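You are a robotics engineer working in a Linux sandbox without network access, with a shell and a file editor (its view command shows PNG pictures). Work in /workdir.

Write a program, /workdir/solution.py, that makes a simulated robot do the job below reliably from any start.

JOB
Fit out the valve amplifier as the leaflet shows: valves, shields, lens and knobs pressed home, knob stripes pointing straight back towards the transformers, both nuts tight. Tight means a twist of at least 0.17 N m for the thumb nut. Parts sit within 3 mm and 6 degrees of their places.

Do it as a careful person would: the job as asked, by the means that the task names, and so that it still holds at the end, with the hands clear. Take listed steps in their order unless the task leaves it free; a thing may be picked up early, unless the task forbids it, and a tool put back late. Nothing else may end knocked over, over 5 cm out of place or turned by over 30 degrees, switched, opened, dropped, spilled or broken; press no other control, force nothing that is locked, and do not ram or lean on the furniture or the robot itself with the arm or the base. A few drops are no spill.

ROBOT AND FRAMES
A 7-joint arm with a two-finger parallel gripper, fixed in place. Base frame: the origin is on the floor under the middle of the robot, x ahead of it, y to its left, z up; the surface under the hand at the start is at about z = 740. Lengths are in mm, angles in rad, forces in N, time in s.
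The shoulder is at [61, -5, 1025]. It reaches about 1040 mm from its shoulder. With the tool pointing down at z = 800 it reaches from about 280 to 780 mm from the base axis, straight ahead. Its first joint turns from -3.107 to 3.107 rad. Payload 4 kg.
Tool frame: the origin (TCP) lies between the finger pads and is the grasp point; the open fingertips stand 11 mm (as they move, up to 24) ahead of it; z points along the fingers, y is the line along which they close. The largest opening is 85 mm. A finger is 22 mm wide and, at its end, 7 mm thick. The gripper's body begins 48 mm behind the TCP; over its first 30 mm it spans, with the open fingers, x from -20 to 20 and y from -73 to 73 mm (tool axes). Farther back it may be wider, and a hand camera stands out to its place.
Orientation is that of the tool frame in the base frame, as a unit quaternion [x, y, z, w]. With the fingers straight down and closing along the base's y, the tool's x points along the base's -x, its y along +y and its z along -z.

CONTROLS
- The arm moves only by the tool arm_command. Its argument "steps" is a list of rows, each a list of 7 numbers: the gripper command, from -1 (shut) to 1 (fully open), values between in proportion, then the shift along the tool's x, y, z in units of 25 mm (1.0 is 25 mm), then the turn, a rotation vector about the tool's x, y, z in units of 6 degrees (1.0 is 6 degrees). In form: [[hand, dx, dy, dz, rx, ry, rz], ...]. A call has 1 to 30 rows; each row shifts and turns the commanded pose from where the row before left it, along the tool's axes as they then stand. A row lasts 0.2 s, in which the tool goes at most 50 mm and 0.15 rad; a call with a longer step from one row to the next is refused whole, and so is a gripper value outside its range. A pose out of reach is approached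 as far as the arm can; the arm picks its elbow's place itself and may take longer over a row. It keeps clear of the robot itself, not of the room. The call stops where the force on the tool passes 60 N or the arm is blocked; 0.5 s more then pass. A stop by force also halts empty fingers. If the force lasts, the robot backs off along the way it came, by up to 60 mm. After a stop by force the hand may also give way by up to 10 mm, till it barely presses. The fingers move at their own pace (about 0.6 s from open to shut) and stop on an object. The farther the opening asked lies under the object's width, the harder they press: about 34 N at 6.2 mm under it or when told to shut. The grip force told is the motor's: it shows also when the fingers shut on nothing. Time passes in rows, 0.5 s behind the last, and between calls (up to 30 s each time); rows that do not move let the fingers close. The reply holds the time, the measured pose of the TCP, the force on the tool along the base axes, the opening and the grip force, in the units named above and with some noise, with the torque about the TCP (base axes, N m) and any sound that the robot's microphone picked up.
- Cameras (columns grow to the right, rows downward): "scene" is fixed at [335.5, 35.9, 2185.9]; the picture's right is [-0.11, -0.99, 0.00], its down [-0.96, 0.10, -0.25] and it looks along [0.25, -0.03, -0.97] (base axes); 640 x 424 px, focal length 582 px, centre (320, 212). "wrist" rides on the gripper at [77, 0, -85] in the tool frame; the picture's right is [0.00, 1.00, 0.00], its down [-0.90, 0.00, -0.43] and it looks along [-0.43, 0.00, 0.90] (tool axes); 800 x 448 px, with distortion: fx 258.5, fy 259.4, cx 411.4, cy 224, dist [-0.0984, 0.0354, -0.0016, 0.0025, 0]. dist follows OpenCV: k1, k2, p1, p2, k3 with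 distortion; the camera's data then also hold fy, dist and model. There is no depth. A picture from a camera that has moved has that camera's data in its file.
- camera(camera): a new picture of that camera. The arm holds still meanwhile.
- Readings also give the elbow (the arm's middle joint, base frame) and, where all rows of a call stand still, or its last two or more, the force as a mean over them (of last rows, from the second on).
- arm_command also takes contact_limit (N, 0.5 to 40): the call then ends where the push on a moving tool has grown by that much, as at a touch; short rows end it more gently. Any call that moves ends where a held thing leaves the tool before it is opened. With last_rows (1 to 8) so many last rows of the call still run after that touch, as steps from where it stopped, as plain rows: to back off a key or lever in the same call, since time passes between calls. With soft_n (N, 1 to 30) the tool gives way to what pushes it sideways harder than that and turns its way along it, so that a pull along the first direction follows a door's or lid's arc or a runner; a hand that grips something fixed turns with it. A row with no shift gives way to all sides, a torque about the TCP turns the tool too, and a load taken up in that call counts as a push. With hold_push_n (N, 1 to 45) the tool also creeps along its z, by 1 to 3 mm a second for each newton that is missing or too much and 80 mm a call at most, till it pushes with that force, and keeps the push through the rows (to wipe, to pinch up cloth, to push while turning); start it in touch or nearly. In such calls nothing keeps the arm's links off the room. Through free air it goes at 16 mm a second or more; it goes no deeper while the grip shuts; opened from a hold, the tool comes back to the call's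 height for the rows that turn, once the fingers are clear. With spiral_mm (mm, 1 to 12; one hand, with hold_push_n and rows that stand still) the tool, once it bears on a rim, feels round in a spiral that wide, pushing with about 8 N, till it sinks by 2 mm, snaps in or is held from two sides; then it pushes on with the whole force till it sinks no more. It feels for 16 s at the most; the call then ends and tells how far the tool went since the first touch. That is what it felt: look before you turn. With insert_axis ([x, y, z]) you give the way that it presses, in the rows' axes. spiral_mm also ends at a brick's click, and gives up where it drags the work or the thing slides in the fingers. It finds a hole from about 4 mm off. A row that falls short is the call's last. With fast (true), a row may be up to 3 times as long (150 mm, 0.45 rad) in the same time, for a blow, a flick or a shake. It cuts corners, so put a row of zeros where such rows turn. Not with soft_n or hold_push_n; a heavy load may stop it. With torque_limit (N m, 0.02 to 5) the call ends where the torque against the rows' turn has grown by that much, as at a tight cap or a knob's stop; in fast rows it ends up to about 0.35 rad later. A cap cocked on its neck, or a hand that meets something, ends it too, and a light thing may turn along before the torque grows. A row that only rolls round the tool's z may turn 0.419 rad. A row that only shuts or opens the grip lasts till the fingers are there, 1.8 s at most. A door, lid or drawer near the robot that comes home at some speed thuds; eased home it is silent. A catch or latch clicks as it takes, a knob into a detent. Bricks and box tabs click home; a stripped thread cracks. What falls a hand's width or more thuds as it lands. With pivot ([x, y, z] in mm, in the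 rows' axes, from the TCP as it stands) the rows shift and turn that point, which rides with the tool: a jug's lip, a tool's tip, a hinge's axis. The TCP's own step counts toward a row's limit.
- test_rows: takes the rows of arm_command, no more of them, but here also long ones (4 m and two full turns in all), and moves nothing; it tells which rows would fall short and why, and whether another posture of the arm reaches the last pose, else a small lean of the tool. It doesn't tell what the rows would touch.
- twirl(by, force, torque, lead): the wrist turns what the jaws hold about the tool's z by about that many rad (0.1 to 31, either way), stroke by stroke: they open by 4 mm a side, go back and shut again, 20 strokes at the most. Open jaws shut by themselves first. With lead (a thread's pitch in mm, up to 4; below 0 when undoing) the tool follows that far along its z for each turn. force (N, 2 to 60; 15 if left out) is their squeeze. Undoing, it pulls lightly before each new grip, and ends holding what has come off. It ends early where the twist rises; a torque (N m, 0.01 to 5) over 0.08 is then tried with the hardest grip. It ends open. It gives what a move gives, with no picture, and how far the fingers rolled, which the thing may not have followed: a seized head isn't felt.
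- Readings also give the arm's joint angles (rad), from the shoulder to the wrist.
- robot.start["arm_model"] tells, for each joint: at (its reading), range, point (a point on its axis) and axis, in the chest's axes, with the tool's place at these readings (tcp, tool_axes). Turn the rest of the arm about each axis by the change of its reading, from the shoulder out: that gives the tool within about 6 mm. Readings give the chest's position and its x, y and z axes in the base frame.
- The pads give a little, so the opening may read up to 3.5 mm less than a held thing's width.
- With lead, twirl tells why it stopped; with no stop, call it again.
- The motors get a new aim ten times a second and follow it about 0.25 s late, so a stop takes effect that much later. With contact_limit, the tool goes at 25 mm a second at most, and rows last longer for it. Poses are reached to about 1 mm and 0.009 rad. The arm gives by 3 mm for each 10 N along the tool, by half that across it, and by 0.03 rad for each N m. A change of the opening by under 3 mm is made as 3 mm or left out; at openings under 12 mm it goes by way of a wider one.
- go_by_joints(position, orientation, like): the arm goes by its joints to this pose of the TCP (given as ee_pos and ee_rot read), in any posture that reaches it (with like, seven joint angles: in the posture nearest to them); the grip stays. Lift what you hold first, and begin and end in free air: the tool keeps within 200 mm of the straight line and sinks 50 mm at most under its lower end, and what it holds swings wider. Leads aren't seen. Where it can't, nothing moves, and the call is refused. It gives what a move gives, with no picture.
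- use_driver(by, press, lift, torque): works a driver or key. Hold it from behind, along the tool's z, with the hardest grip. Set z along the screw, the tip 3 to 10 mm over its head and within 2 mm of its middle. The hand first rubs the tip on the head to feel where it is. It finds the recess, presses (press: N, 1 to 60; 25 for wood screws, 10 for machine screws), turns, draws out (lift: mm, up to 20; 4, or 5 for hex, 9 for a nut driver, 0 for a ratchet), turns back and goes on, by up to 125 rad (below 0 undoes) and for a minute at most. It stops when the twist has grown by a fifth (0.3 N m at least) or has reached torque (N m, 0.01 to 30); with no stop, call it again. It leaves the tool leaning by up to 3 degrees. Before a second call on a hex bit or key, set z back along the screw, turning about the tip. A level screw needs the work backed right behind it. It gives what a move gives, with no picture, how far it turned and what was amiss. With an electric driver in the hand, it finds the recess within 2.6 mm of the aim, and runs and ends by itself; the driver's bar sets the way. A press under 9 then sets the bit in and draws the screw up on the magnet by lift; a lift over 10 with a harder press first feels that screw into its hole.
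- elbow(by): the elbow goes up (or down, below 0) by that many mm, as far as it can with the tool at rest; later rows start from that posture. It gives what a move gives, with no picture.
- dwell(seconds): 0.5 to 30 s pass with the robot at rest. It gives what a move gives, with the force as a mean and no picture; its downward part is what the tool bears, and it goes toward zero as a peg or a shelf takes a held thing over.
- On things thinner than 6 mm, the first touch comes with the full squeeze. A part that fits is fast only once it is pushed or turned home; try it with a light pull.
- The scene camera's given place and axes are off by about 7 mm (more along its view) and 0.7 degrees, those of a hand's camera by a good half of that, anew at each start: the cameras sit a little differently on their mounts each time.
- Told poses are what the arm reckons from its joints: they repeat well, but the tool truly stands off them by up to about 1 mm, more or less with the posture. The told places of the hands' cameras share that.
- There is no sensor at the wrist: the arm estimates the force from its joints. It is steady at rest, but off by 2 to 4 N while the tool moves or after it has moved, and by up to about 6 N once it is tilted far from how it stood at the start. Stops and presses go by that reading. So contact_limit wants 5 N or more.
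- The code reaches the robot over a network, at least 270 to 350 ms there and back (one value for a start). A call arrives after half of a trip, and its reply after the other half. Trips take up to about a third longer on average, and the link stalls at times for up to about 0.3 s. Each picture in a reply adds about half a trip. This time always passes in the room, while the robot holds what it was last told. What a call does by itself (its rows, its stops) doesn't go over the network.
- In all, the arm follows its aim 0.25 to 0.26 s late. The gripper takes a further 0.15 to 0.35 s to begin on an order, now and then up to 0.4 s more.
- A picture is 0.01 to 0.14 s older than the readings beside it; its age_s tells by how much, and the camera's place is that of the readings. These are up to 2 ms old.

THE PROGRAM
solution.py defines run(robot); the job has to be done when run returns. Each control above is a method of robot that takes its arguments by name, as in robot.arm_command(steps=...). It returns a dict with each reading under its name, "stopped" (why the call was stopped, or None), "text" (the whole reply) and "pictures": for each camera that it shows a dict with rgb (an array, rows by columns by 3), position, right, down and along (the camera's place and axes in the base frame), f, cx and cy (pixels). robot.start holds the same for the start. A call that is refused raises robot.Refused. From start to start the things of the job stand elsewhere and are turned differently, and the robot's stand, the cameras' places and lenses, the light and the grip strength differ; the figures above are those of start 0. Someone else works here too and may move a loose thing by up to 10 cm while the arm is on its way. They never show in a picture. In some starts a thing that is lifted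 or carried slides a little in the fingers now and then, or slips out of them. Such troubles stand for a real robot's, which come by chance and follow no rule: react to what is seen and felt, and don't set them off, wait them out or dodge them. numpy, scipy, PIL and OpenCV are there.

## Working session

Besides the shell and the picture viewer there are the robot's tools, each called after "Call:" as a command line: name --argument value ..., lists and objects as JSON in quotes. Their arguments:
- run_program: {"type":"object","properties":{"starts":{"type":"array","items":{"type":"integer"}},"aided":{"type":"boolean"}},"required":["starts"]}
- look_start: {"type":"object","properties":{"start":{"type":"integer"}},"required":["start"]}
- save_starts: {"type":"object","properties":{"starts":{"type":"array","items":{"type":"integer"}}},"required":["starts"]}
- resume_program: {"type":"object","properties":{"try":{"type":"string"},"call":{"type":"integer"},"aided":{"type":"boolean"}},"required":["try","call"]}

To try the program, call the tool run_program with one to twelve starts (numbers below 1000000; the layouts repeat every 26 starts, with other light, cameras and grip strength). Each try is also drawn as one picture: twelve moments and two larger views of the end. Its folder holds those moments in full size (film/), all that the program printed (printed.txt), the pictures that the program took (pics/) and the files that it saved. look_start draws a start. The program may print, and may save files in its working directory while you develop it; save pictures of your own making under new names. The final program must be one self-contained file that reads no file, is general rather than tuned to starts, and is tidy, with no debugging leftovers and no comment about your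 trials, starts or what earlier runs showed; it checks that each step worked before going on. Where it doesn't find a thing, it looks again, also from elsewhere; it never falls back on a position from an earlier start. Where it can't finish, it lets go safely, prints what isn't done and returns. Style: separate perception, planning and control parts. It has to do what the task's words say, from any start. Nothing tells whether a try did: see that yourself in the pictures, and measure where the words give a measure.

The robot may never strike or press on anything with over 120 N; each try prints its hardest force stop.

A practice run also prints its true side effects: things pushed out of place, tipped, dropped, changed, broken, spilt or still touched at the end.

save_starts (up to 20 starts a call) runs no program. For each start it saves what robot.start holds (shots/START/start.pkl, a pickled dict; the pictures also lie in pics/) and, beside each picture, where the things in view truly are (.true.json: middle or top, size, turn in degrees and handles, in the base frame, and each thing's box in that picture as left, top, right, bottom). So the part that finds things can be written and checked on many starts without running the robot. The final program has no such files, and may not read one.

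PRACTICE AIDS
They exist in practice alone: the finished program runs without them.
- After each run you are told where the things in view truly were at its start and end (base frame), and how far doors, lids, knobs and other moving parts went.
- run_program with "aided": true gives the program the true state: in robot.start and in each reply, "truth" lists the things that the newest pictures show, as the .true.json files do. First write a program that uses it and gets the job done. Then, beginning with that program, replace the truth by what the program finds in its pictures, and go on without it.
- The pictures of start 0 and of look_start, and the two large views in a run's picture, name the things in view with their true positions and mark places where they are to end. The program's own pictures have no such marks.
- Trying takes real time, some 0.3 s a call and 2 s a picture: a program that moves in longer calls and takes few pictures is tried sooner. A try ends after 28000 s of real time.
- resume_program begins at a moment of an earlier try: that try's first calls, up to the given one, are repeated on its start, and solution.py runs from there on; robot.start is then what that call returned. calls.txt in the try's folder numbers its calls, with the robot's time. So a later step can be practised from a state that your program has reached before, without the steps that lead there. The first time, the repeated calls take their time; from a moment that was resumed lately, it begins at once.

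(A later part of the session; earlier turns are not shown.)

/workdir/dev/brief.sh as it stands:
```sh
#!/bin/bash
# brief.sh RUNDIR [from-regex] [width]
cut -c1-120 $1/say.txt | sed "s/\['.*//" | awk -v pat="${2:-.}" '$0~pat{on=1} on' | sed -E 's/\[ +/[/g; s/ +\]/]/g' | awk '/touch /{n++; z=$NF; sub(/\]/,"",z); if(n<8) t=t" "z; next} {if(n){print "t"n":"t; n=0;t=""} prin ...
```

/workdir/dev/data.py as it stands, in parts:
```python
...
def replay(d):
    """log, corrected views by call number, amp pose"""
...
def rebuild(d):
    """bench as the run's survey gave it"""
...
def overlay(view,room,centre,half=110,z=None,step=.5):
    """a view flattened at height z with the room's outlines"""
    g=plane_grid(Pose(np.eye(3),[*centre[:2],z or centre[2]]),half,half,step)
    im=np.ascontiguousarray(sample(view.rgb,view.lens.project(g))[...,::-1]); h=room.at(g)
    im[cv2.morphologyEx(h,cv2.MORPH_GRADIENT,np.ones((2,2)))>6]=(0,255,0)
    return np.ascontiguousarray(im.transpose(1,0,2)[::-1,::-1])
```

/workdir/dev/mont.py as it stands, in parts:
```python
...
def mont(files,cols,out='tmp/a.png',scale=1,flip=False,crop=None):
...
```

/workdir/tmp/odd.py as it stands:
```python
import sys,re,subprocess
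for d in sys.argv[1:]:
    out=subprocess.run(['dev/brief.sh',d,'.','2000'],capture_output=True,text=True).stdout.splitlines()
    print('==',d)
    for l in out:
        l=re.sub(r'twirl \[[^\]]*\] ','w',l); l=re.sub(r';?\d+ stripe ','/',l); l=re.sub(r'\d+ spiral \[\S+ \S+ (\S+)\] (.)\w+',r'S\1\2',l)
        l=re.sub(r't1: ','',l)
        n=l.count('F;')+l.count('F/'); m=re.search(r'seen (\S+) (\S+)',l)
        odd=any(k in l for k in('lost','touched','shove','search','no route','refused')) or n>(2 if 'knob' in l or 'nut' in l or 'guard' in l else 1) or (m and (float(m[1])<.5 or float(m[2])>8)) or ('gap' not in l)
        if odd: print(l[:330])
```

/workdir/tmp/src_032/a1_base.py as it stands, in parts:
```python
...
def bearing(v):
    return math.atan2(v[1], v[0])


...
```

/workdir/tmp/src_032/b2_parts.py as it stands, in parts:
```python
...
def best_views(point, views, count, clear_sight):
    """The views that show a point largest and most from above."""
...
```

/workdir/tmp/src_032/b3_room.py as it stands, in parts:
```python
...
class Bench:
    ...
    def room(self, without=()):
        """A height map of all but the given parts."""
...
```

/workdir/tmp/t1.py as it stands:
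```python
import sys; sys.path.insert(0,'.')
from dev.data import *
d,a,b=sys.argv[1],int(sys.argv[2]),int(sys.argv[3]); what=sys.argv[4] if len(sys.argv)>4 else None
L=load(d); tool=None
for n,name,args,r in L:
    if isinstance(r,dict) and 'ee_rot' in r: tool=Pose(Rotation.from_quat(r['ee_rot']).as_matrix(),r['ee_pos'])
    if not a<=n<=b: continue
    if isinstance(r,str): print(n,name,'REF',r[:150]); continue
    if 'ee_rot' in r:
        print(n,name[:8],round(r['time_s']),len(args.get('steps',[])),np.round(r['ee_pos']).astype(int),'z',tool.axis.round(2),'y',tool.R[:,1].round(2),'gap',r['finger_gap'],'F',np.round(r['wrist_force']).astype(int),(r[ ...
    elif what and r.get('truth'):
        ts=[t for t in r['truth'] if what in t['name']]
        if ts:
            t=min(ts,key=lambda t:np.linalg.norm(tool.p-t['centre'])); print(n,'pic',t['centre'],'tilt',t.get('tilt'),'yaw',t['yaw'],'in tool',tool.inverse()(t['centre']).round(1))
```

```bash
cd /workdir && cat src/c3_planner.py src/c4_looks.py src/d_control.py
```

```text
class Planner:
    """Chooses holds and ways for the hand."""

    def __init__(self, kin):
        self.kin = kin
        self.mishaps = []       # poses of the tool at which a hold went wrong

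    def pulled_in(self, pose):
        """A pose moved towards the robot as far as is needed for easy reach."""
        wrist = pose.p - self.kin.hand * pose.axis - self.kin.shoulder
        excess = np.linalg.norm(wrist[:2]) - math.sqrt(EASY_REACH ** 2 - wrist[2] ** 2)
        return pose.shifted(-unit(wrist * [1, 1, 0]) * max(excess, 0))

    def ill_fame(self, tool):
        """The added cost of a hold that is much like some that went wrong."""
        return 1.5 * sum(np.linalg.norm(tool.p - pose.p) < 25 and np.trace(tool.R.T @ pose.R) > 2.9
                         for pose in self.mishaps)

    def in_reach(self, holds, rise):
        """The holds from which the tool can rise so far, with a cost for working near the end of the reach."""
        p, z = (np.reshape(v, (-1, 3)) for v in ([h.tool.p for h in holds], [h.tool.axis for h in holds]))
        stretch = np.array([self.kin.stretch(p + up * Z, z) for up in (0, rise)])
        return [replace(hold, cost=hold.cost + max(most - 700, 0) / 25 + self.ill_fame(hold.tool))
                for hold, least, most in zip(holds, stretch.min(axis=0), stretch.max(axis=0))
                if least > 300 and most < self.kin.reach - 1]

    def forearm_is_clear(self, room, postures):
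        joints = self.kin.forward(postures)[2]
        points = joints[:, 5, None] + np.linspace(0, 1, 8)[:, None] * (joints[:, 3] - joints[:, 5])[:, None]
        return bool(np.all(points[..., 2] - 55 > room.at(points, 40)))

    def usable(self, holds, width, room, near, spares=(14, 10, 6)):
        """The holds that have room for the hand, with their openings, postures and full costs, the best first."""
        found = []
        holds = list(itertools.compress(holds, hand_is_clear(room, [hold.tool for hold in holds], width)))
        for spare, roomy, cost in zip(spares, (True, False, False), (0, 0.6, 1.5)):
            clear = np.all([hand_is_clear(room, [hold.tool.shifted(way_out(hold.tool) * back) for hold in holds],
                                          width + spare, roomy) for back in (0, 12)], axis=0)
            for hold in itertools.compress(holds, clear):
                posture, effort = self.kin.posture(hold.tool, near)
                if posture is not None:
                    found.append(Hold(hold.tool, hold.cost + cost + effort, width + spare, posture))
            holds = list(itertools.compress(holds, ~clear))
        return sorted(found, key=lambda hold: hold.cost)

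    def add_way(self, hold, room, rise, load=None):
        """Finds the way from a hold up to the travelling height; False if something is in it."""
        low = hold.tool.shifted(way_out(hold.tool) * rise)
        highest = [up for up in np.arange(0, TRAVEL_Z - low.p[2], 10)
                   if up == 0 or self.kin.stretch(low.p + up * Z, low.axis) < EASY_REACH + 10][-1]
        straight = self.pulled_in(low.shifted((TRAVEL_Z - low.p[2]) * Z))
        backed = [self.pulled_in(straight.shifted(-back * unit(low.axis * [1, 1, 0]))) for back in (60, 120)]
        knees = [low.shifted(up * Z) for up in (highest, min(highest, 60), 0)]
        for knee, top in itertools.product(knees, [straight] + backed):
            poses = [between(a, b, share) for a, b in ((low, knee), (knee, top)) for share in np.linspace(0, 1, 14)]
            if (hand_is_clear(room, poses, hold.opening).all() and hand_is_clear(room, [top], FULL_OPENING, True)[0]
                    and (not load or stays_over(room, poses[15:], load.points(4.0), 2, 1).all())
                    and self.kin.posture(top)[0] is not None):
                hold.way = [low, knee, top]
                return self.forearm_is_clear(room, hold.posture)
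        return False

    def grips(self, part, room, near, to_fit=False, like=None):
        """Usable holds of a part, roughly from the best on; with like, only those turned much like that pose."""
        frames = [R for R in grip_frames(part) if like is None or np.trace(R.T @ like.R) > 2.94]
        options = sorted(self.in_reach(grip_options(part, frames, to_fit), LIFT), key=lambda hold: hold.cost)
        for first in range(0, len(options), 150):
            yield from self.usable(options[first:first + 150], part.kind.width, room, near)

    def releases(self, load, targets, room, rise, near):
        """Usable holds that have a load at one of the target poses, the best first."""
        holds = [Hold(target @ load.pose.inverse()) for target in targets]
        return self.usable(self.in_reach(holds, rise), load.kind.width, room, near)

    def transfer(self, grips, targets, room, rise, breadth):
        """The cheapest transfer by one of the (hold, part) pairs to a pose that targets gives for its load, or None."""
        plans = []
        for count, (grip, part) in enumerate(grips):
            best = min((plan.cost for plan in plans), default=math.inf)
            if count > 40 * breadth or len(plans) > 3 * breadth or (count > 10 and grip.cost > best):
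                break
            load = Part(part.kind, grip.tool.inverse() @ part.pose)
            releases = self.releases(load, targets(load), room, rise, grip.posture)
            if releases and self.add_way(grip, room, LIFT, load):
                plans += [Transfer(grip, release, load) for release in releases[:3]]
        plans.sort(key=lambda plan: plan.cost)
        return next((plan for plan in plans if self.add_way(plan.release, room, rise, plan.load)), None)

    def fitting(self, bench, part, place, near, like=None):
        """A transfer of a part straight to its place, or None."""
        room = bench.room(without=[part, bench.fitted.get((SMALL, place))])
        seats = [bench.seat(part.kind, place, yaw) for yaw in part.kind.yaws]
        grips = ((grip, part) for grip in self.grips(part, room, near, True, like))
        return self.transfer(grips, lambda _: seats, room, part.kind.rise, 40)

    def screwing(self, bench, place, near):
        """The most upright hold from which the wrist can screw a nut down its stud, or None."""
        room, nut = bench.room(without=[bench.fitted.get((NUT, place))]), bench.seat(NUT, place).p
        outward = heading(bearing(nut - self.kin.shoulder))
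        for lean in np.radians(np.arange(0, 20, 1.0)):
            z = outward * math.sin(lean) - Z * math.cos(lean)
            tip = nut + z * (NUT.top - 2 - 23 * math.sin(lean))
            frames = axes_from(z, outward) @ turn(Z, degrees_range(150, 30))
            holds = [Hold(Pose(R, tip - z * fingertip(NUT.width))) for R in frames]
            for hold in self.usable(self.in_reach(holds, 6), NUT.width, room, near, spares=(14, 14)):
                if self.add_way(hold, room, 16):
                    return hold
        return None

    def free_spots(self, bench, room, count):
        """Spots in easy reach with the most bare table round them."""
        points = room.grid(TABLE_Z, 10.0)
        bare = (room.at(points, 8) < TABLE_Z + 1) & bench.on_table(points, 10)
        space = cv2.distanceTransform(bare.astype(np.uint8), cv2.DIST_L2, 5) * 10
        distance = np.linalg.norm((points - self.kin.shoulder)[..., :2], axis=-1)
        merit = (np.minimum(space, 110) - 0.3 * np.abs(distance - 480)
                 - 0.02 * np.linalg.norm(points - bench.amp.p, axis=-1))
        for _ in range(count):
            spot = points.reshape(-1, 3)[merit.argmax()]
            merit[np.linalg.norm(points - spot, axis=-1) < 120] = -np.inf
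            yield spot

    def laying_down(self, load, spots, room, slope=0.0):
        """Poses in which a load may be laid down at these spots, with the fingers just clear of the table.

        A lying part has its top towards the robot, raised by a slope.
        """
        kind, poses = load.kind, []
        body, pads = surface(kind, 2.0)[0], load.pose.inverse()(pad_corners(kind.width))
        spin = Pose(turn(Y, -slope) @ turn(Z, -bearing(load.pose.R[2])) if kind.lying else np.eye(3), np.zeros(3))
        for spot, offset in itertools.product(spots, degrees_range(90 if kind.lying else 165, 30)):
            pose = resting_pose(kind, *spot[:2], bearing(self.kin.shoulder - spot) + offset) @ spin
            lowest = pose(body)[:, 2].min()
            gap = np.clip(lowest - pose(pads)[:, 2].min() + 2.5, 1, 10)
            if room.at(pose(body), 8).max() < TABLE_Z + 1:
                poses.append(pose.shifted(Z * (TABLE_Z + gap - lowest)))
        return poses

    def putting_down(self, bench, load, near):
        """Holds that lay a load on a free spot, as flat as the grip allows."""
        room = bench.room()
        spots = list(self.free_spots(bench, room, 4))
        for slope in np.radians([0, 15, 30, 45, 60]):
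            releases = self.releases(load, self.laying_down(load, spots, room, slope), room, LIFT, near)
            yield from itertools.islice((hold for hold in releases if self.add_way(hold, room, LIFT, load)), 3)

    def gathering_grips(self, part, room, full_room, near, like):
        """Wide holds, askew to a part or off its middle, that bring it into line as the fingers shut.

        Each comes with the part as it then lies.
        """
        sideways = unit(np.cross(Z, part.spine if part.kind.long else part.pose.p - self.kin.shoulder))
        moves = [(skew, 0) for skew in (12, 24, 36, 45)] * part.kind.long
        moves += itertools.product((0, 12, -12) if part.kind.long else (0,), (10, 20))
        for sign, (skew, offset) in itertools.product((1, -1), moves):
            pose = part.pose.turned(Z * math.radians(sign * skew), part.pose.p).shifted(sign * offset * sideways)
            moved = Part(part.kind, pose)
            points = moved.points(4.0)
            if np.any(room.at(points) > points[:, 2] + 3):
                continue
            for grip in itertools.islice(self.grips(moved, room, near, like=like), 100):
                tools = [grip.tool.shifted(way_out(grip.tool) * back) for back in (0, 12)]
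                opening = next((opening for opening in np.arange(grip.opening, FULL_OPENING - 5, 4)
                                if hand_is_clear(full_room, tools, opening).all()), None)
                if opening and hand_is_clear(room, tools, opening + 5).all():
                    yield replace(grip, opening=opening + 5, cost=grip.cost + abs(skew) / 14 + offset / 8), moved

    def fetching(self, bench, part, near, like=None):
        """A transfer of a part to where it is easy to take, or None."""
        room = bench.room(without=[part])
        spots = list(self.free_spots(bench, room, 2))

        def plan(grips):
            return self.transfer(grips, lambda load: self.laying_down(load, spots, room), room, LIFT, 10)

        plans = [plan((grip, part) for grip in self.grips(part, room, near, like=like))]
        if not plans[0] or plans[0].grip.cost > 7:
            grips = self.gathering_grips(part, room, bench.room(), near, like)
            plans.append(plan(sorted(grips, key=lambda grip: grip[0].cost)))
        return min(filter(None, plans), key=lambda plan: plan.cost, default=None)

    def useful_shifts(self, bench, part, room):
        """Shifts over the table that leave a part easier to take, as (gain, direction, length, on top)."""
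        grid = plane_grid(Pose(np.eye(3), part.pose.p), 300, 300, 4.0).reshape(-1, 3)
        heights = np.where(bench.on_table(grid), room.at(grid) - TABLE_Z, 40)
        points, wanted = grid[heights > 3], 22 + 0.6 * heights[heights > 3].clip(0, 120)
        for offset in degrees_range(180, 15)[1:]:
            direction, lengths = heading(bearing(part.spine) + offset), np.arange(0, 151, 5.0)
            shifts = np.outer(lengths, direction)
            gaps = gaps_round(part, shifts, points)
            far = np.linalg.norm((part.pose.p + shifts - self.kin.shoulder)[:, :2], axis=1)
            trouble = (np.maximum(wanted - gaps, 0).max(axis=1, initial=0) / 25
                       + np.maximum(30 - gaps.min(axis=1, initial=30), 0) / 25 + np.maximum(far - 650, 0) / 70)
            free = np.logical_and.accumulate(np.all(gaps > np.minimum(gaps[0], 3) - 3, axis=1))
            gains = np.where(free, trouble[0] - trouble - lengths / 300, 0)
            askew = abs(math.sin(2 * offset)) if part.kind.lying else 0
            for on_top, most in ((False, 150), (False, 50), (True, 15 if abs(math.sin(offset)) > 0.3 else 40)):
                best = gains[lengths <= most].argmax()
                if gains[best] > 0.1 and (part.kind.lying or not on_top):
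                    yield gains[best] * (1 - 0.6 * askew) * (0.6 if on_top else 1), direction, lengths[best], on_top

    def holds_on_top(self, part, opening):
        """Holds with the shut fingers, or with one of the open ones, on top of a lying part."""
        pad, holds = loft_points(finger_pieces(opening)[0]), []
        pads = [pad, pad * [1, -1, 1]] if opening else [both_sides(pad)]
        for (R, cost), corners, along in itertools.product(shoving_frames(), pads, (0, -0.4, 0.4)):
            top = part.pose([0, 0, along * part.kind.top]) + part.kind.width / 2 * Z
            holds.append(Hold(Pose(R, top - lowest_spot(corners @ R.T)), cost + 2 * abs(along)))
        return self.in_reach(holds, LIFT)

    def holds_behind(self, part, direction, full_room):
        """Holds with the shut fingers low over the table, close behind a part."""
        holds, behind = [], []
        for R, cost in shoving_frames():
            height = TABLE_Z + (0.5 * part.kind.radius if part.kind.lying else 3)
            height -= lowest_spot(pad_corners(0.0) @ R.T)[2]
            nose = R[:, 2] * min((part.pose.p[2] - height) / R[2, 2], fingertip(0))
            holds.append(Hold(Pose(R, part.pose.p - nose).at_height(height), cost))
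        holds = self.in_reach(holds, 0)
        for back in part.kind.radius + np.arange(10, 70, 4):
            tools = [hold.tool.shifted(-direction * back) for hold in holds]
            clear = hand_is_clear(full_room, tools, 0)
            behind += [Hold(tool.shifted(-2 * direction), hold.cost + back / 50)
                       for hold, tool in itertools.compress(zip(holds, tools), clear)]
            holds = list(itertools.compress(holds, ~clear))
        return self.in_reach(behind, LIFT)

    def shoving(self, bench, part, near):
        """A shove that leaves a part easier to take, or None."""
        room, full_room = bench.room(without=[part]), bench.room()

        @functools.cache
        def starts_on_top():
            return [hold for opening in (0, 80)
                    for hold in self.usable(self.holds_on_top(part, opening), opening, room, near, (0, 0))[:40]]

        for _, direction, length, on_top in sorted(self.useful_shifts(bench, part, room), key=lambda way: -way[0]):
            starts = (starts_on_top() if on_top else
                      self.usable(self.holds_behind(part, direction, full_room), 0, full_room, near, (0, 0))[:40])
            for start in starts:
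                free = stays_over(full_room, [start.tool.shifted(direction * run) for run in range(50)],
                                  hand_points(0)[0], 0, 0)
                run = direction * (1.7 * length + 8 if on_top else length + free.argmin())
                path = [start.tool.shifted(run * share) for share in np.linspace(0, 1, 12)]
                end = Hold(path[-1], 0.0, start.opening, self.kin.posture(path[-1], start.posture)[0])
                if ((on_top or not free.all()) and end.posture is not None
                        and hand_is_clear(room, path, start.opening).all()
                        and self.add_way(start, full_room, LIFT) and self.add_way(end, room, LIFT)):
                    return Shove(start, end, on_top, part.pose.shifted(direction * length))
        return None

    def poses_along(self, start, goal, count):
        """The tool's poses as the joints turn evenly from one posture to another."""
        p, R, _, _ = self.kin.forward(np.linspace(start, goal, count))
        return list(map(Pose, R, p))

    def swing_is_clear(self, start, goal, room, opening, load):
        """True if the arm keeps well away from everything on its way from one posture to another."""
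        poses = self.poses_along(start, goal, 25)[1:-1]
        clouds = [*hand_points(round(opening))] + ([load.points(4.0)] if load else [])
        return (all(stays_over(room, poses, points, 14, 9).all() for points in clouds)
                and self.forearm_is_clear(room, np.linspace(start, goal, 25)[1:-1]))

    def route(self, start, goal, room, opening, load):
        """Postures to swing through from one posture to another, each swing fairly straight; or None."""
        lean_back, bend = np.eye(7)[1], np.eye(7)[3]
        for back, folded in ((0, 0), (0.15, 0), (0.2, 0.3), (0.35, 0.3), (0.45, 0.6)):
            detour = folded * bend - back * lean_back
            stops = [start, *(np.linspace(start, goal, 7)[[1, 5]] + detour if back else []), goal]
            if all(self.swing_is_clear(a, b, room, opening, load) for a, b in itertools.pairwise(stops)):
                return [q for a, b in itertools.pairwise(stops) for q in self.straight_swings(a, b)]
        return None

    def straight_swings(self, start, goal):
        p = np.array([pose.p for pose in self.poses_along(start, goal, 9)])
        if np.linalg.norm(p - np.linspace(p[0], p[-1], 9), axis=1).max() < 110 and p[:, 2].min() > p[::8, 2].min() - 30:
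            return [goal]
        middle = (start + goal) / 2
        return self.straight_swings(start, middle) + self.straight_swings(middle, goal)


# ---- Where to look from ----


def camera_pose(eye, look, up):
    """The tool's pose that has the hand camera at eye; up is where the top of its picture points."""
    return Pose(axes_from(look, np.cross(look, up)), eye) @ CAMERA_ON_HAND.inverse()


def look_outward(angle, radius, height, tilt):
    outward = heading(angle)
    return camera_pose(outward * radius + height * Z, outward * tilt - Z, outward)


def overview_poses():
    """Poses from which to look for the amplifier, the likeliest first."""
    return [look_outward(math.radians(angle), 520, 1200, tilt)
            for tilt in (0.09, 0.3) for angle in (-15, 25, -55, 65, -95, 105)]


def overview_of(point):
    """A pose that shows a spot from high up, clear of the fingers."""
    outward = heading(bearing(point))
    eye = outward * np.clip(np.linalg.norm(point[:2]) - 60, 450, 600) + 1200 * Z
    return camera_pose(eye, point - 110 * outward - eye, outward)


def calibration_poses(amp, spin):
    """Poses that show the deck from all round."""
    outward = heading(bearing(amp.p))
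    for roll, tilt in ((-100, 25), (-50, 10), (50, 10), (120, 20)):
        up, look = turn(Z, math.radians(roll) + spin) @ outward, unit(outward * math.tan(math.radians(tilt)) - Z)
        pose = camera_pose(amp.p - outward * 20 - up * 50 - look * 265, look, up)
        yield pose.shifted(max(950 - pose.p[2], 0) * Z)


def survey_poses(amp, spin):
    """Poses that show the whole table round the amplifier."""
    rings = ((430, -0.05, (-36, 0, 36)), (570, 0, (45, 15, -15, -45)),
             (min(720, np.linalg.norm(amp.p[:2]) + 130), 0.2, (-42, -21, 0, 21, 42)))
    near_edge = [heading(bearing(amp.p) + spin + angle) for angle in (0.4, -0.4)]
    return ([camera_pose(380 * outward + 1080 * Z, -Z, np.cross(Z, outward)) for outward in near_edge]
            + [look_outward(bearing(amp.p) + math.radians(angle) + spin, radius, 1080, tilt)
               for radius, tilt, angles in rings for angle in angles])


def poses_over(point):
    """Poses that show a spot on the table from above, from three sides."""
    for side, back in ((0, 0), (-0.17, 60), (0.17, 60)):
        eye = heading(bearing(point) + side) * np.clip(np.linalg.norm(point[:2]) - back, 430, 760) + 1080 * Z
        yield camera_pose(eye, point - eye, heading(bearing(point)))


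def stand_off(hold, height):
    """The way from the travelling height down to where the tool is this far over a hold, and the rest of it."""
    way = [hold.tool, *hold.way]
    i = next(i for i, pose in enumerate(way) if pose.p[2] > hold.tool.p[2] + height)
    stop = between(way[i - 1], way[i], (hold.tool.p[2] + height - way[i - 1].p[2]) / (way[i].p[2] - way[i - 1].p[2]))
    return way[:i - 1:-1] + [stop]


def probing_lines(tool, kind):
    """A pose of the tool over a part's place, and then others ever farther round it.

    The pads centre a part between them, so the poses spread less that way.
    """
    across = unit(tool.R[:, 1] * [1, 1, 0])
    spots = [(i + j % 2 / 2, 0.8 * j) for i in range(-4, 5) for j in range(-2, 3)]
    spots.sort(key=lambda spot: math.hypot(spot[0], 1.3 * spot[1]))
    return [tool.shifted(kind.play * (x * np.cross(across, Z) + y * across)) for x, y in spots[:kind.tries]]


# ======================================================================================
# Control
# ======================================================================================


class Arm:
    """Sends moves to the robot and keeps its latest readings."""

    def __init__(self, robot):
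        self.robot = robot
        self.opening = FULL_OPENING
        self.sounds = ""
        self.note(robot.start)

    def note(self, reply):
        """Keeps a reply's readings; False if its call was stopped."""
        self.pose = Pose(Rotation.from_quat(reply["ee_rot"]).as_matrix(), reply["ee_pos"])
        self.joints = np.array(reply["joint angles"])
        self.gap, self.force = reply["finger_gap"], np.array(reply["wrist_force"])
        self.text = reply.get("text", "")
        self.sounds += "".join(line for line in self.text.splitlines() if line.startswith("heard"))
        return not reply.get("stopped")

    def row(self, shift=(0, 0, 0), rotation=(0, 0, 0)):
        return [self.opening / FULL_OPENING * 2 - 1, *(float(v) / 25 for v in shift),
                *(math.degrees(v) / 6 for v in rotation)]

    def rows(self, start, goal, step):
        rotation = Rotation.from_matrix(start.R.T @ goal.R).as_rotvec()
        shift = goal.p - start.p
        count = math.ceil(max(np.linalg.norm(shift) / step, np.linalg.norm(rotation) / 0.12, 1))
        frames = start.R @ Rotation.from_rotvec(np.outer(np.arange(count) / count, rotation)).as_matrix()
        return [self.row(R.T @ shift / count, rotation / count) for R in frames]

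    def run_rows(self, rows, **options):
        return all(self.note(self.robot.arm_command(steps=rows[first:first + 30], **options))
                   for first in range(0, len(rows), 30))

    def follow(self, poses, step=25.0, **options):
        """Moves in straight lines through some poses; False if the move was stopped."""
        legs = itertools.pairwise([self.pose, *poses])
        return self.run_rows([row for start, goal in legs for row in self.rows(start, goal, step)], **options)

    def settle(self, goal):
        """Takes out what is left between the tool and a pose that it has all but reached."""
        if np.linalg.norm(goal.p - self.pose.p) > 0.5 or np.trace(goal.R.T @ self.pose.R) < 3 - 0.005 ** 2:
            self.follow([goal], 10.0)

    def feel_to(self, goal, limit=8.0):
        """Moves slowly to a pose; False if the tool touched something first."""
        return self.follow([goal], 4.0, contact_limit=limit)

    def swing(self, way, posture):
        """Goes by the joints to the last of some poses, or through them all if that is refused; False if stopped."""
        try:
            return self.note(self.robot.go_by_joints(position=way[-1].p.tolist(), like=posture.tolist(),
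                                                     orientation=Rotation.from_matrix(way[-1].R).as_quat().tolist()))
        except self.robot.Refused:
            self.say("  refused", self.joints.round(1), posture.round(1))
            return self.follow(way)

    def set_opening(self, opening):
        if opening != self.opening:
            self.opening = float(opening)
            self.run_rows([self.row()])

    def holds(self, kind):
        return kind.width - 4.5 < self.gap < kind.width + 2.5

    @property
    def snapped(self):
        return "snap" in self.sounds

    def press_down(self, line, unloaded, least, most, floor):
        """Pushes the held part down a line, harder as it yields, till it snaps home; then eases off.

        The arm bends under a push, so each short step also steers the tool back to the line.
        """
        aim, touch = self.pose, self.pose.p[2]
        for _ in range(16):
            step = line.at_height(self.pose.p[2] - 3)
            aim = aim @ self.pose.inverse() @ step
            if not self.follow([step]):
                return
            enough = min(least + 8 * (touch - self.pose.p[2]), most)
            if self.snapped or self.force[2] - unloaded > enough or self.pose.p[2] < floor:
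                break
        self.say("   push", round(self.force[2] - unloaded), round(touch - self.pose.p[2], 1))
        self.run_rows(self.rows(aim, self.pose, 25.0))

    def spiral_in(self, width, force):
        """Feels round on a rim for the hole, and presses the held part into it."""
        self.run_rows([self.row()] * 2, hold_push_n=force, spiral_mm=width, insert_axis=(-Z @ self.pose.R).tolist())

    def twist(self, angle, about):
        """Turns the held part about the upright through a point."""
        pivot = self.pose.inverse()(about).tolist()
        self.run_rows([self.row(rotation=Z @ self.pose.R * angle / 4)] * 4, pivot=pivot)

    def drag(self, by, force=5.0):
        """Moves level while pressing down."""
        self.follow([self.pose.shifted(by)], 4.0, hold_push_n=force, insert_axis=(-Z @ self.pose.R).tolist())

    def screw_down(self, angle, torque, pitch):
        """Turns a nut clockwise by about this angle, and ends open; True if the twist rose to the torque."""
        self.note(self.robot.twirl(by=angle, force=15, torque=torque, lead=pitch))
        self.opening = self.gap
        return "rose to the torque" in self.text

    def picture(self):
        return self.robot.camera(camera="wrist")["pictures"]["wrist"]
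```

```bash
cd /workdir && dev/brief.sh runs/032_start3 | cut -c1-200 | head -80; cat dev/data.py; cat tmp/r1.py
```

```text
39 output valve (0, 12) fit [774. 178.] 4.5;seen 0.82 3.0 3;gap 0.2;51 refused [0.3 0.7 -0.2 1.2 0.7 0.7 -0.9] [0.2 0.4 -0. 1.9 1.6 0.5 1.1];t1: 9.;p-0.9T
70 output valve fetch [832. 394.] 2.6;seen 0.88 1.5 3;gap -0.1;laid [0. 1. -0.6]
88 output valve (-62, 12) fit [404. 440.] 5.3;seen 0.82 1.7 0;gap -0.1;t1: 8.5;p0.1T
117 rectifier valve (62, 12) fit [450. 278.] 6.5;seen 0.81 0.8 0;gap 0.2;t1: 6.1;p-0.7T
144 small valve fetch [532. 167.] 4.6;seen 0.73 2.8 1;gap -20.5
164 small valve fetch [536. 167.] 5.5;seen 0.75 0.5 1;gap -20.5
183 small valve fetch [527. 167.] 4.5;seen 0.80 1.0 2;191 touched [0.8 -0.2 15.]
201 small valve fetch [527. 167.] 4.8;seen 0.78 0.8 0;208 touched [0.2 0.3 14.8]
218 small valve fetch [527. 166.] 5.0;seen 0.82 1.7 2;226 touched [0.3 0.8 15.]
236 small valve fetch [527. 167.] 5.1;seen 0.80 0.8 2;243 touched [-0.8 -0.6 10.5]
253 small valve fetch [527. 167.] 5.6;seen 0.76 1.0 1;261 touched [-1.2 0.1 9.8]
271 small valve fetch [527. 167.] 5.5;seen 0.80 1.4 3;279 touched [-1. -0.2 10.3]
289 small valve fetch [527. 167.] 5.9;seen 0.76 0.9 2;297 touched [0.2 -0.8 11.1]
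307 small valve fetch [527. 167.] 6.3;seen 0.79 2.8 179;315 touched [0. -0. 14.8]
325 small valve fetch [527. 167.] 6.5;seen 0.80 1.4 3;333 touched [0.4 0.7 14.8]
343 small valve fetch [527. 167.] 6.2;seen 0.76 0.4 1;351 touched [-0.2 -0.2 11.1]
361 small valve fetch [527. 167.] 6.6;seen 0.80 0.9 2;369 touched [-0.4 -1.1 10.1]
379 small valve fetch [527. 167.] 6.5;seen 0.76 1.2 1;gap -20.5;peak MB 299;

import sys,pickle,os; sys.path.insert(0,'/workdir')
from dev.logs import *; from dev.mont import *; from lib import *
import lib
np.set_printoptions(suppress=True,precision=2,linewidth=200)
NAMES={'output valve':OUTPUT,'rectifier valve':RECTIFIER,'small valve':SMALL,'valve shield':SHIELD,'valve guard':GUARD,'thumb nut':NUT,'amplifier knob':KNOB,'lamp lens':LENS}
KINDS={k.name:k for k in LEAFLET_ORDER}
def folder(s): return f'/workdir/runs/{"014" if s<12 else "016" if s<19 else "017"}_start{s}'
def scene(s):
    P,T,st=shots(folder(s)); f=f'/workdir/tmp/cal{s}.pkl'
    if not os.path.exists(f):
        V=[View(p_,g,np.zeros(6)) for p_,g in P]; amp,corr=calibrate(V,find_amplifier(V[0])[1]); pickle.dump((amp.R,amp.p,corr),open(f,'wb'))
    R,p,corr=pickle.load(open(f,'rb'))
    V=[View(p_,g,corr) for p_,g in P]; parts=[]
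    for t in T:
        if t['name'] in NAMES:
            k=NAMES[t['name']]; y=t['yaw']+{OUTPUT:-90,RECTIFIER:-90,SMALL:-90,KNOB:90}.get(k,0)
            parts.append((k,resting_pose(k,*t['centre'][:2],math.radians(y)),t))
    return V,Pose(R,p),parts,T,st
def save_bench(s,b,st):
    P=lambda p:None if p is None else (p.R,p.p)
    pickle.dump((P(b.amp),P(b.leaflet),P(b.rack),b.strangers.heights.astype(np.int16),[(c.kind.name,P(c.pose),c.score) for c in b.loose],{k:v for k,v in st.items() if k!='pictures'}),open(f'/workdir/tmp/bench{s}.pkl','wb'))
def load_bench(s):
    a,l,r,h,parts,st=pickle.load(open(f'/workdir/tmp/bench{s}.pkl','rb'))
    b=Bench(Pose(*a),Pose(*l),r and Pose(*r)); b.strangers=HeightMap(b.amp.p,h.astype(np.float32)); b.loose=[Part(KINDS[n],Pose(*p),sc) for n,p,sc in parts]
    b.guard_rest=[c.pose for c in b.loose if c.kind is GUARD][0]
    return b,st
def draw(b,room=None):
    room=room or b.room(); im=cv2.applyColorMap(((room.heights-740)*1.6).clip(0,255).astype(np.uint8),cv2.COLORMAP_TURBO)
    for c in b.loose:
        if c.kind.lying: r,k=room.cells(c.pose([0,0,c.kind.top])); cv2.circle(im,(int(k),int(r)),5,(255,255,255),-1)
    return np.ascontiguousarray(im.transpose(1,0,2)[::-1,::-1][420:1220,130:1470])
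def replay(d):
    """log, corrected views by call number, amp pose"""
    L=load(d); gap=85; P={}
    for n,name,a,r in L:
        if isinstance(r,dict):
            gap=r.get('finger_gap',gap)
            if n and r.get('pictures'): P[n]=(r['pictures']['wrist'],gap,r.get('truth'))
    f=f'{d}/cal.pkl'
    if not os.path.exists(f):
        V=[View(p,g,np.zeros(6)) for p,g,_ in list(P.values())[:17]]; amp,corr=calibrate(V,find_amplifier(V[0])[1]); pickle.dump((amp.R,amp.p,corr),open(f,'wb'))
    R,p,corr=pickle.load(open(f,'rb'))
    class VV(dict):
        def __missing__(s,n): s[n]=View(P[n][0],P[n][1],corr); s[n].truth=P[n][2]; return s[n]
    V=VV(); V.calls=list(P)
    return L,V,Pose(R,p)
def rebuild(d):
    """bench as the run's survey gave it"""
    L=load(d); gap=85; P=[]
    first=int(open(d+'/say.txt').readline().split()[0])
    for n,name,a,r in L:
        if isinstance(r,dict):
            gap=r.get('finger_gap',gap)
            if 0<n<=first and r.get('pictures'): P.append((r['pictures']['wrist'],gap))
    V=[View(p,g,np.zeros(6)) for p,g in P]; amp,corr=calibrate(V,find_amplifier(V[0])[1]); pickle.dump((amp.R,amp.p,corr),open(d+'/cal.pkl','wb'))
    b=Bench(amp,find_leaflet(V,amp),find_rack(V,amp.p)); b.loose=find_parts(V,b,b.missing(),amp.p,640)
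    b.guard_rest=next(p.pose for p in b.loose if p.kind is GUARD); b.strangers=map_strangers(V,b)
    return b,V,L[0][3]
def overlay(view,room,centre,half=110,z=None,step=.5):
    """a view flattened at height z with the room's outlines"""
    g=plane_grid(Pose(np.eye(3),[*centre[:2],z or centre[2]]),half,half,step)
    im=np.ascontiguousarray(sample(view.rgb,view.lens.project(g))[...,::-1]); h=room.at(g)
    im[cv2.morphologyEx(h,cv2.MORPH_GRADIENT,np.ones((2,2)))>6]=(0,255,0)
    return np.ascontiguousarray(im.transpose(1,0,2)[::-1,::-1])
import sys; sys.path.insert(0,'.')
from dev.data import *
d='runs/032_start3'; b,VS,st=rebuild(d); L,V,amp=replay(d); room=b.room()
print(b.rack and (b.rack.p,math.degrees(bearing(b.rack.R[:,0]))),{(t['name'],tuple(t['centre']),t['yaw']) for n,_,_,r in L if isinstance(r,dict) for t in r.get('truth') or [] if 'rack' in t['name']})
c=[c for c in V.calls if c>183][:2]
mont([overlay(V[c[0]],room,np.array([580,200,758.])),V[c[1]].rgb[...,::-1]],2)
```

```bash
cd /workdir && cat > tmp/r2.py <<'E'
import sys; sys.path.insert(0,'.')
from dev.data import *
d='runs/032_start3'; b,VS,st=rebuild(d); L,V,amp=replay(d); room=b.room()
print(b.rack.p,math.degrees(bearing(b.rack.R[:,0])))
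c=[c for c in V.calls if c<200]
print(c)
ims=[]
sv=best_views(b.rack.p,VS,1,lambda a,b:True)
ims.append(overlay(sv[0],room,np.array([590,230,758.]),130,step=.65))
for k in [c for c in V.calls if 115<c<200][:11]:
    im=overlay(V[k],room,np.array([590,230,758.]),130,step=.65); cv2.putText(im,str(k),(5,20),0,.7,(0,0,255),2); ims.append(im)
mont(ims,4)
E
python tmp/r2.py; python tmp/t1.py runs/032_start3 144 165 | cut -c1-220
```

```text
[608.88 236.55 758.  ] -90.0
[2, 4, 6, 9, 11, 13, 15, 17, 19, 21, 23, 25, 27, 29, 31, 33, 35, 37, 39, 41, 43, 73, 75, 92, 94, 120, 122, 147, 149, 159, 161, 164, 166, 168, 178, 180, 183, 185, 187, 196, 198]
144 arm_comm 332 6 [ 676 -121 1000] z [ 0.74  0.   -0.67] y [0. 1. 0.] gap 49.2 F [ 2 -1  0] 
145 arm_comm 337 1 [ 675 -121 1000] z [ 0.74  0.   -0.67] y [0. 1. 0.] gap 85.2 F [ 2 -1  0] 
146 go_by_jo 342 0 [ 517  164 1000] z [ 0.12  0.02 -0.99] y [-0.98 -0.19 -0.12] gap 85.2 F [1 1 0] 
148 arm_comm 345 8 [518 165 833] z [ 0.12  0.03 -0.99] y [-0.97 -0.19 -0.12] gap 85.2 F [ 2  2 -2] 
150 arm_comm 348 1 [518 166 834] z [ 0.12  0.03 -0.99] y [-0.97 -0.19 -0.13] gap 85.2 F [ 2  2 -2] 
151 arm_comm 349 3 [518 170 798] z [ 0.12  0.02 -0.99] y [-0.97 -0.2  -0.12] gap 85.2 F [1 0 0] 
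152 arm_comm 352 8 [521 170 769] z [ 0.12  0.02 -0.99] y [-0.97 -0.21 -0.12] gap 85.2 F [1 2 1] 
153 arm_comm 354 1 [524 173 782] z [ 0.14  0.04 -0.99] y [-0.97 -0.21 -0.15] gap 0.0 F [-2  3 22] 
154 arm_comm 356 1 [525 172 782] z [ 0.14  0.03 -0.99] y [-0.97 -0.21 -0.15] gap 84.0 F [-2  1 -1] 
155 arm_comm 358 2 [519 171 784] z [ 0.13  0.03 -0.99] y [-0.97 -0.21 -0.13] gap 84.0 F [2 2 0] 
156 arm_comm 360 10 [ 518  170 1001] z [ 0.11  0.03 -0.99] y [-0.97 -0.21 -0.11] gap 84.0 F [0 2 1] 
157 arm_comm 362 1 [ 518  170 1000] z [ 0.11  0.03 -0.99] y [-0.97 -0.21 -0.11] gap 84.0 F [0 2 1] 
158 go_by_jo 367 0 [503 156 971] z [ 0.41  0.13 -0.9 ] y [ 0.3  -0.95  0.  ] gap 84.0 F [0 1 1] 
160 go_by_jo 373 0 [477  89 970] z [ 0.51  0.37 -0.78] y [ 0.29 -0.93 -0.25] gap 84.0 F [1 0 1] 
162 go_by_jo 379 0 [379 124 911] z [ 0.22  0.09 -0.97] y [ 0.31 -0.95 -0.02] gap 84.0 F [0 3 2] 
163 go_by_jo 384 0 [443 197 970] z [ 0.63 -0.02 -0.78] y [ 0.29 -0.92  0.25] gap 84.0 F [ 0  2 -1] 
165 go_by_jo 396 0 [ 511  163 1000] z [ 0.12  0.02 -0.99] y [0.98 0.17 0.12] gap 84.0 F [0 2 0] 
```

View /workdir/tmp/a.png

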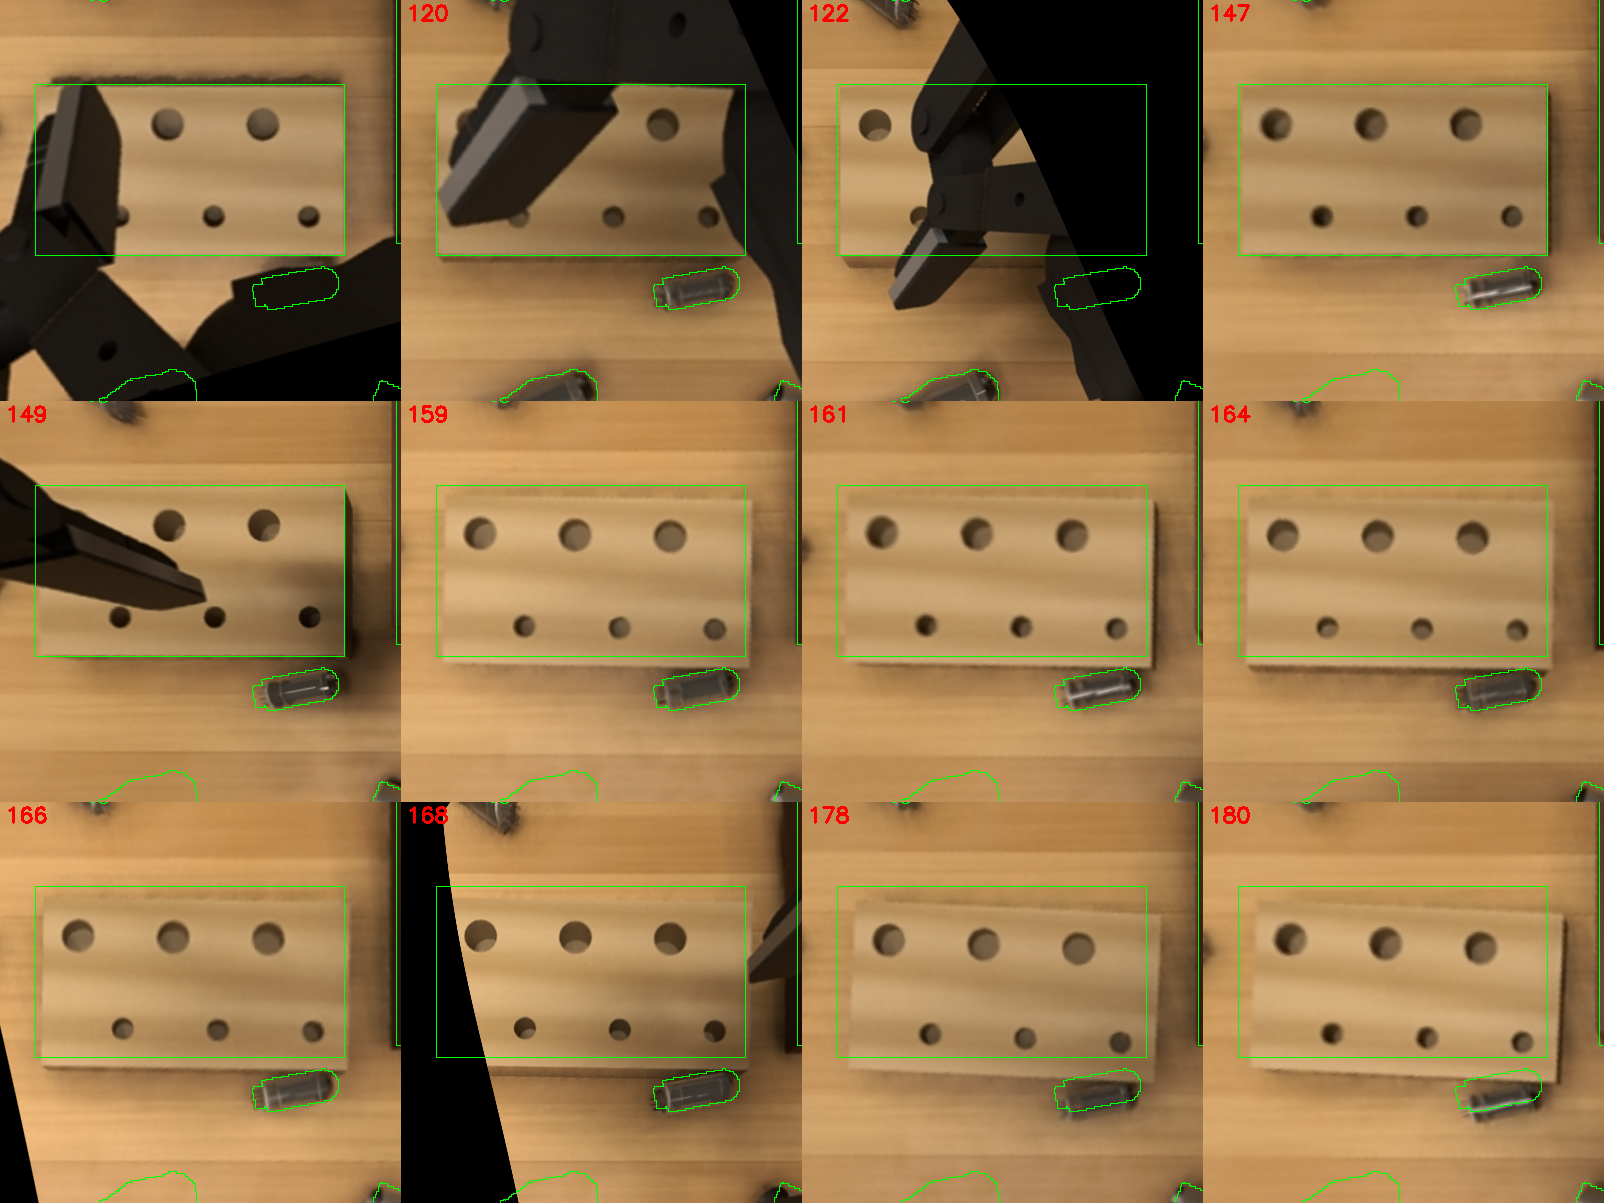

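```bash
cd /workdir && dev/brief.sh runs/032_start9 shield | cut -c1-200 | head -30; dev/brief.sh runs/032_start13 shield | cut -c1-200 | head -8;  python tmp/odd.py runs/032_start1{1,2} | cut -c1-200
```

```text
286 valve shield (-75, -42) fit [424. 176.] 4.9;seen 0.72 0.6 2;gap -0.1;t1: 12.2;p-0.3T
316 valve shield fetch [787. 403.] 2.9;seen 0.74 1.9 3;gap -0.5;laid [-0.4 0. -0.3]
334 valve shield (45, -42) fit [435. 300.] 4.8;seen 0.84 4.6 0;gap -0.5;t1: 10.3;p12.F;t1: 10.9;p10.8F;t1: 0.1;p-1.2T
373 valve shield fetch [882. 249.] 8.3;seen 0.66 1.3 2;383 touched [-1.2 3.2 5.6]
399 valve shield fetch [883. 247.] 8.9;seen 0.73 1.8 3;407 touched [-4.5 5.4 18.4]
423 valve shield fetch [883. 247.] 10.0;seen 0.65 2.2 6;431 touched [-4.2 5.9 24.]
447 valve shield shove [882. 247.] [60. 61. 0.] False;seen 0.35 5.4 3
467 valve shield shove [883. 247.] [60. 60. 0.] False;seen 0.79 1.4 5;474 shoved [-65.6 -58.8 3.5]
487 valve shield shove [882. 246.] [60. 60. 0.] False;seen 0.37 3.7 4
507 valve shield shove [883. 247.] [60. 60. 0.] False;seen 0.37 4.8 1
527 valve shield shove [883. 247.] [59. 61. 0.] False;seen 0.78 1.8 3;535 shoved [-63.8 -60.5 3.3]
548 valve shield shove [882. 246.] [61. 60. 0.] False;seen 0.35 4.0 2
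568 valve shield shove [883. 248.] [59. 61. 0.] False;seen 0.80 1.7 2;576 shoved [0.5 -5.1 -3.5]
589 valve shield (-15, -42) fit [949. 288.] 6.7;seen 0.48 3.8 3;597 touched [-1.4 5.2 27.8]
614 valve shield fetch [949. 287.] 4.7;seen 0.49 4.2 3;gap -0.5;laid [-0.2 0.4 -0.4]
634 valve shield (-15, -42) fit [435. 300.] 4.2;seen 0.83 3.4 1;gap -0.9;t1: 11.5;p11.3F;t1: 11.5;p11.3F;t1: 11.2;p-0.4T
678 valve guard (0, 12) fit [733. -377.] 3.0;seen 0.84 0.8 0;gap 0.4;t1: 0.7;p0.7F
701 thumb nut (112, 12) fit [476. -105.] 3.1;seen 0.88 0.2 0;gap 0.1;t1: 6.1;p6.1F;twirl [-0. 0. -0.8] 0 ;twirl [0.1 0. -1.] 0 ;twirl [-0. 0.2 0.] 0 ;twirl [0.6 0.9 -0.8] 0 ;twirl [-0.1 -0.1 -0.8] 0 ;
744 thumb nut (-112, 12) fit [626. -263.] 3.0;seen 0.82 0.2 0;gap 0.1;t1: 5.7;p5.6F;twirl [0.1 -0.2 0.8] 0 ;twirl [0.2 0. -1.] 0 ;twirl [0.5 0.1 -0.8] 0 ;twirl [0.2 0.1 0.3] 0 ;twirl [0.2 0. -0.9] 0 ;
787 knob (-108, -85) fit [524. -225.] 2.9;seen 0.57 0.7 0;gap 0.4;802 stripe None;laid [0.4 0.2 -1.4]
818 knob (-108, -85) fit [434. 300.] 2.5;seen 0.60 0.6 0;gap 0.4;832 stripe 0.0;t1: 0.1;836 stripe 0.0;p-1.T
844 knob (78, -85) fit [518. -306.] 2.6;seen 0.58 1.5 0;gap 0.0;859 stripe 0.0;t1: 10.7;p4.5F;866 stripe 0.0;p0.3T
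875 knob (-46, -85) fit [529. -348.] 2.7;seen 0.66 0.6 0;gap 0.4;890 stripe 0.0;t1: -0.;893 stripe 0.0;p-1.3T
901 knob (16, -85) fit [625. -449.] 4.5;seen 0.70 1.3 0;gap 0.4;916 stripe 0.0;t1: 10.9;p11.F;923 spiral [-1. -0.2 1.6] False;924 stripe 0.0;p0.5T
932 lamp lens (124, -85) fit [559. -422.] 3.9;seen 0.81 0.2 0;gap 0.3;t1: 1.4;p0.3T;peak MB 300;

242 valve shield (-75, -42) fit [448. 343.] 4.5;seen 0.65 0.3 0;gap -0.1;t1: -0.7;p-2.1T
269 valve shield fetch [786. 383.] 2.6;seen 0.72 0.8 4;gap -0.1;laid [-0.2 0.4 -1.6]
288 valve shield (-15, -42) fit [359. 375.] 4.5;seen 0.80 8.6 5;gap -0.1;t1: 1.8;p0.3T
315 valve shield (45, -42) fit [721. 502.] 4.5;seen 0.64 6.2 7;325 touched [0.7 0.2 25.6]
336 valve shield (45, -42) fit [719. 495.] 5.0;seen 0.70 1.5 5;gap -0.1;t1: 0.6;p-0.8T
361 valve guard (0, 12) fit [693. -358.] 2.6;seen 0.72 1.4 0;gap 0.0;t1: -0.1;p-0.1F
382 thumb nut (-112, 12) fit [582. -341.] 3.0;seen 0.78 0.2 0;gap -0.4;t1: 9.;p5.6F;twirl [-0.1 -0.2 -0.8] 0 ;twirl [-0.3 -0.1 -1.] 0 ;twirl [0.1 -0.1 -0.8] 0 ;twirl [-0.2 0.1 -0.7] 0 ;twirl [0. 0.3 0
426 thumb nut (112, 12) fit [749. -35.] 5.6;seen 0.85 0.5 0;gap 0.1;t1: 6.7;p6.8F;twirl [0.4 0.2 -1.5] 0 ;twirl [-0.2 -0.3 -1.1] 0 ;twirl [0.1 0.4 -0.6] 0 ;twirl [0. -0.4 -0.3] 0 ;twirl [0.1 0. -1.3] 
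== runs/032_start11
76 output valve (-62, 12) fit [667. 198.] 7.0;seen 0.67 2.2 3;gap 0.7;89 refused [0.1 1. -0.1 0.5 -0.3 1.9 -0.8] [-0.7 0.9 -0.6 1.3 -1.4 1.1 -1.8];91 refused [-0.6 0.8 -0.4 1.3 -1.5 1.2 -1.8] [-1.4 0.
185 small valve (-15, -42) fit [611. 217.] 7.1;seen 0.77 0.6 1;194 touched [1.7 0.5 6.8]
371 valve shield (-75, -42) fit [763. 175.] 4.3;seen 0.76 2.5 0;gap -0.2;385 refused [0.5 1. 0.1 0.5 0.4 1.6 -1.4] [0.2 0.5 0. 2. 1.5 0.9 0.8];0.5;p-0.9T

== runs/032_start12
189 small valve fetch [632. -119.] 5.3;seen 0.82 1.0 1;197 touched [0.8 -0.5 5.5]
267 small valve (-75, -42) fit [607. -94.] 5.2;seen 0.79 0.4 0;gap -0.6;18.9;p19.F;S-0.8F;16.5;p16.5F;S-1.3F;laid [0. -0.9 7.5]
498 valve shield (-15, -42) fit [580. 18.] 4.3;seen 0.81 0.3 1;gap -1.4;509 lost 0.0 [579. 40. 981.]
```

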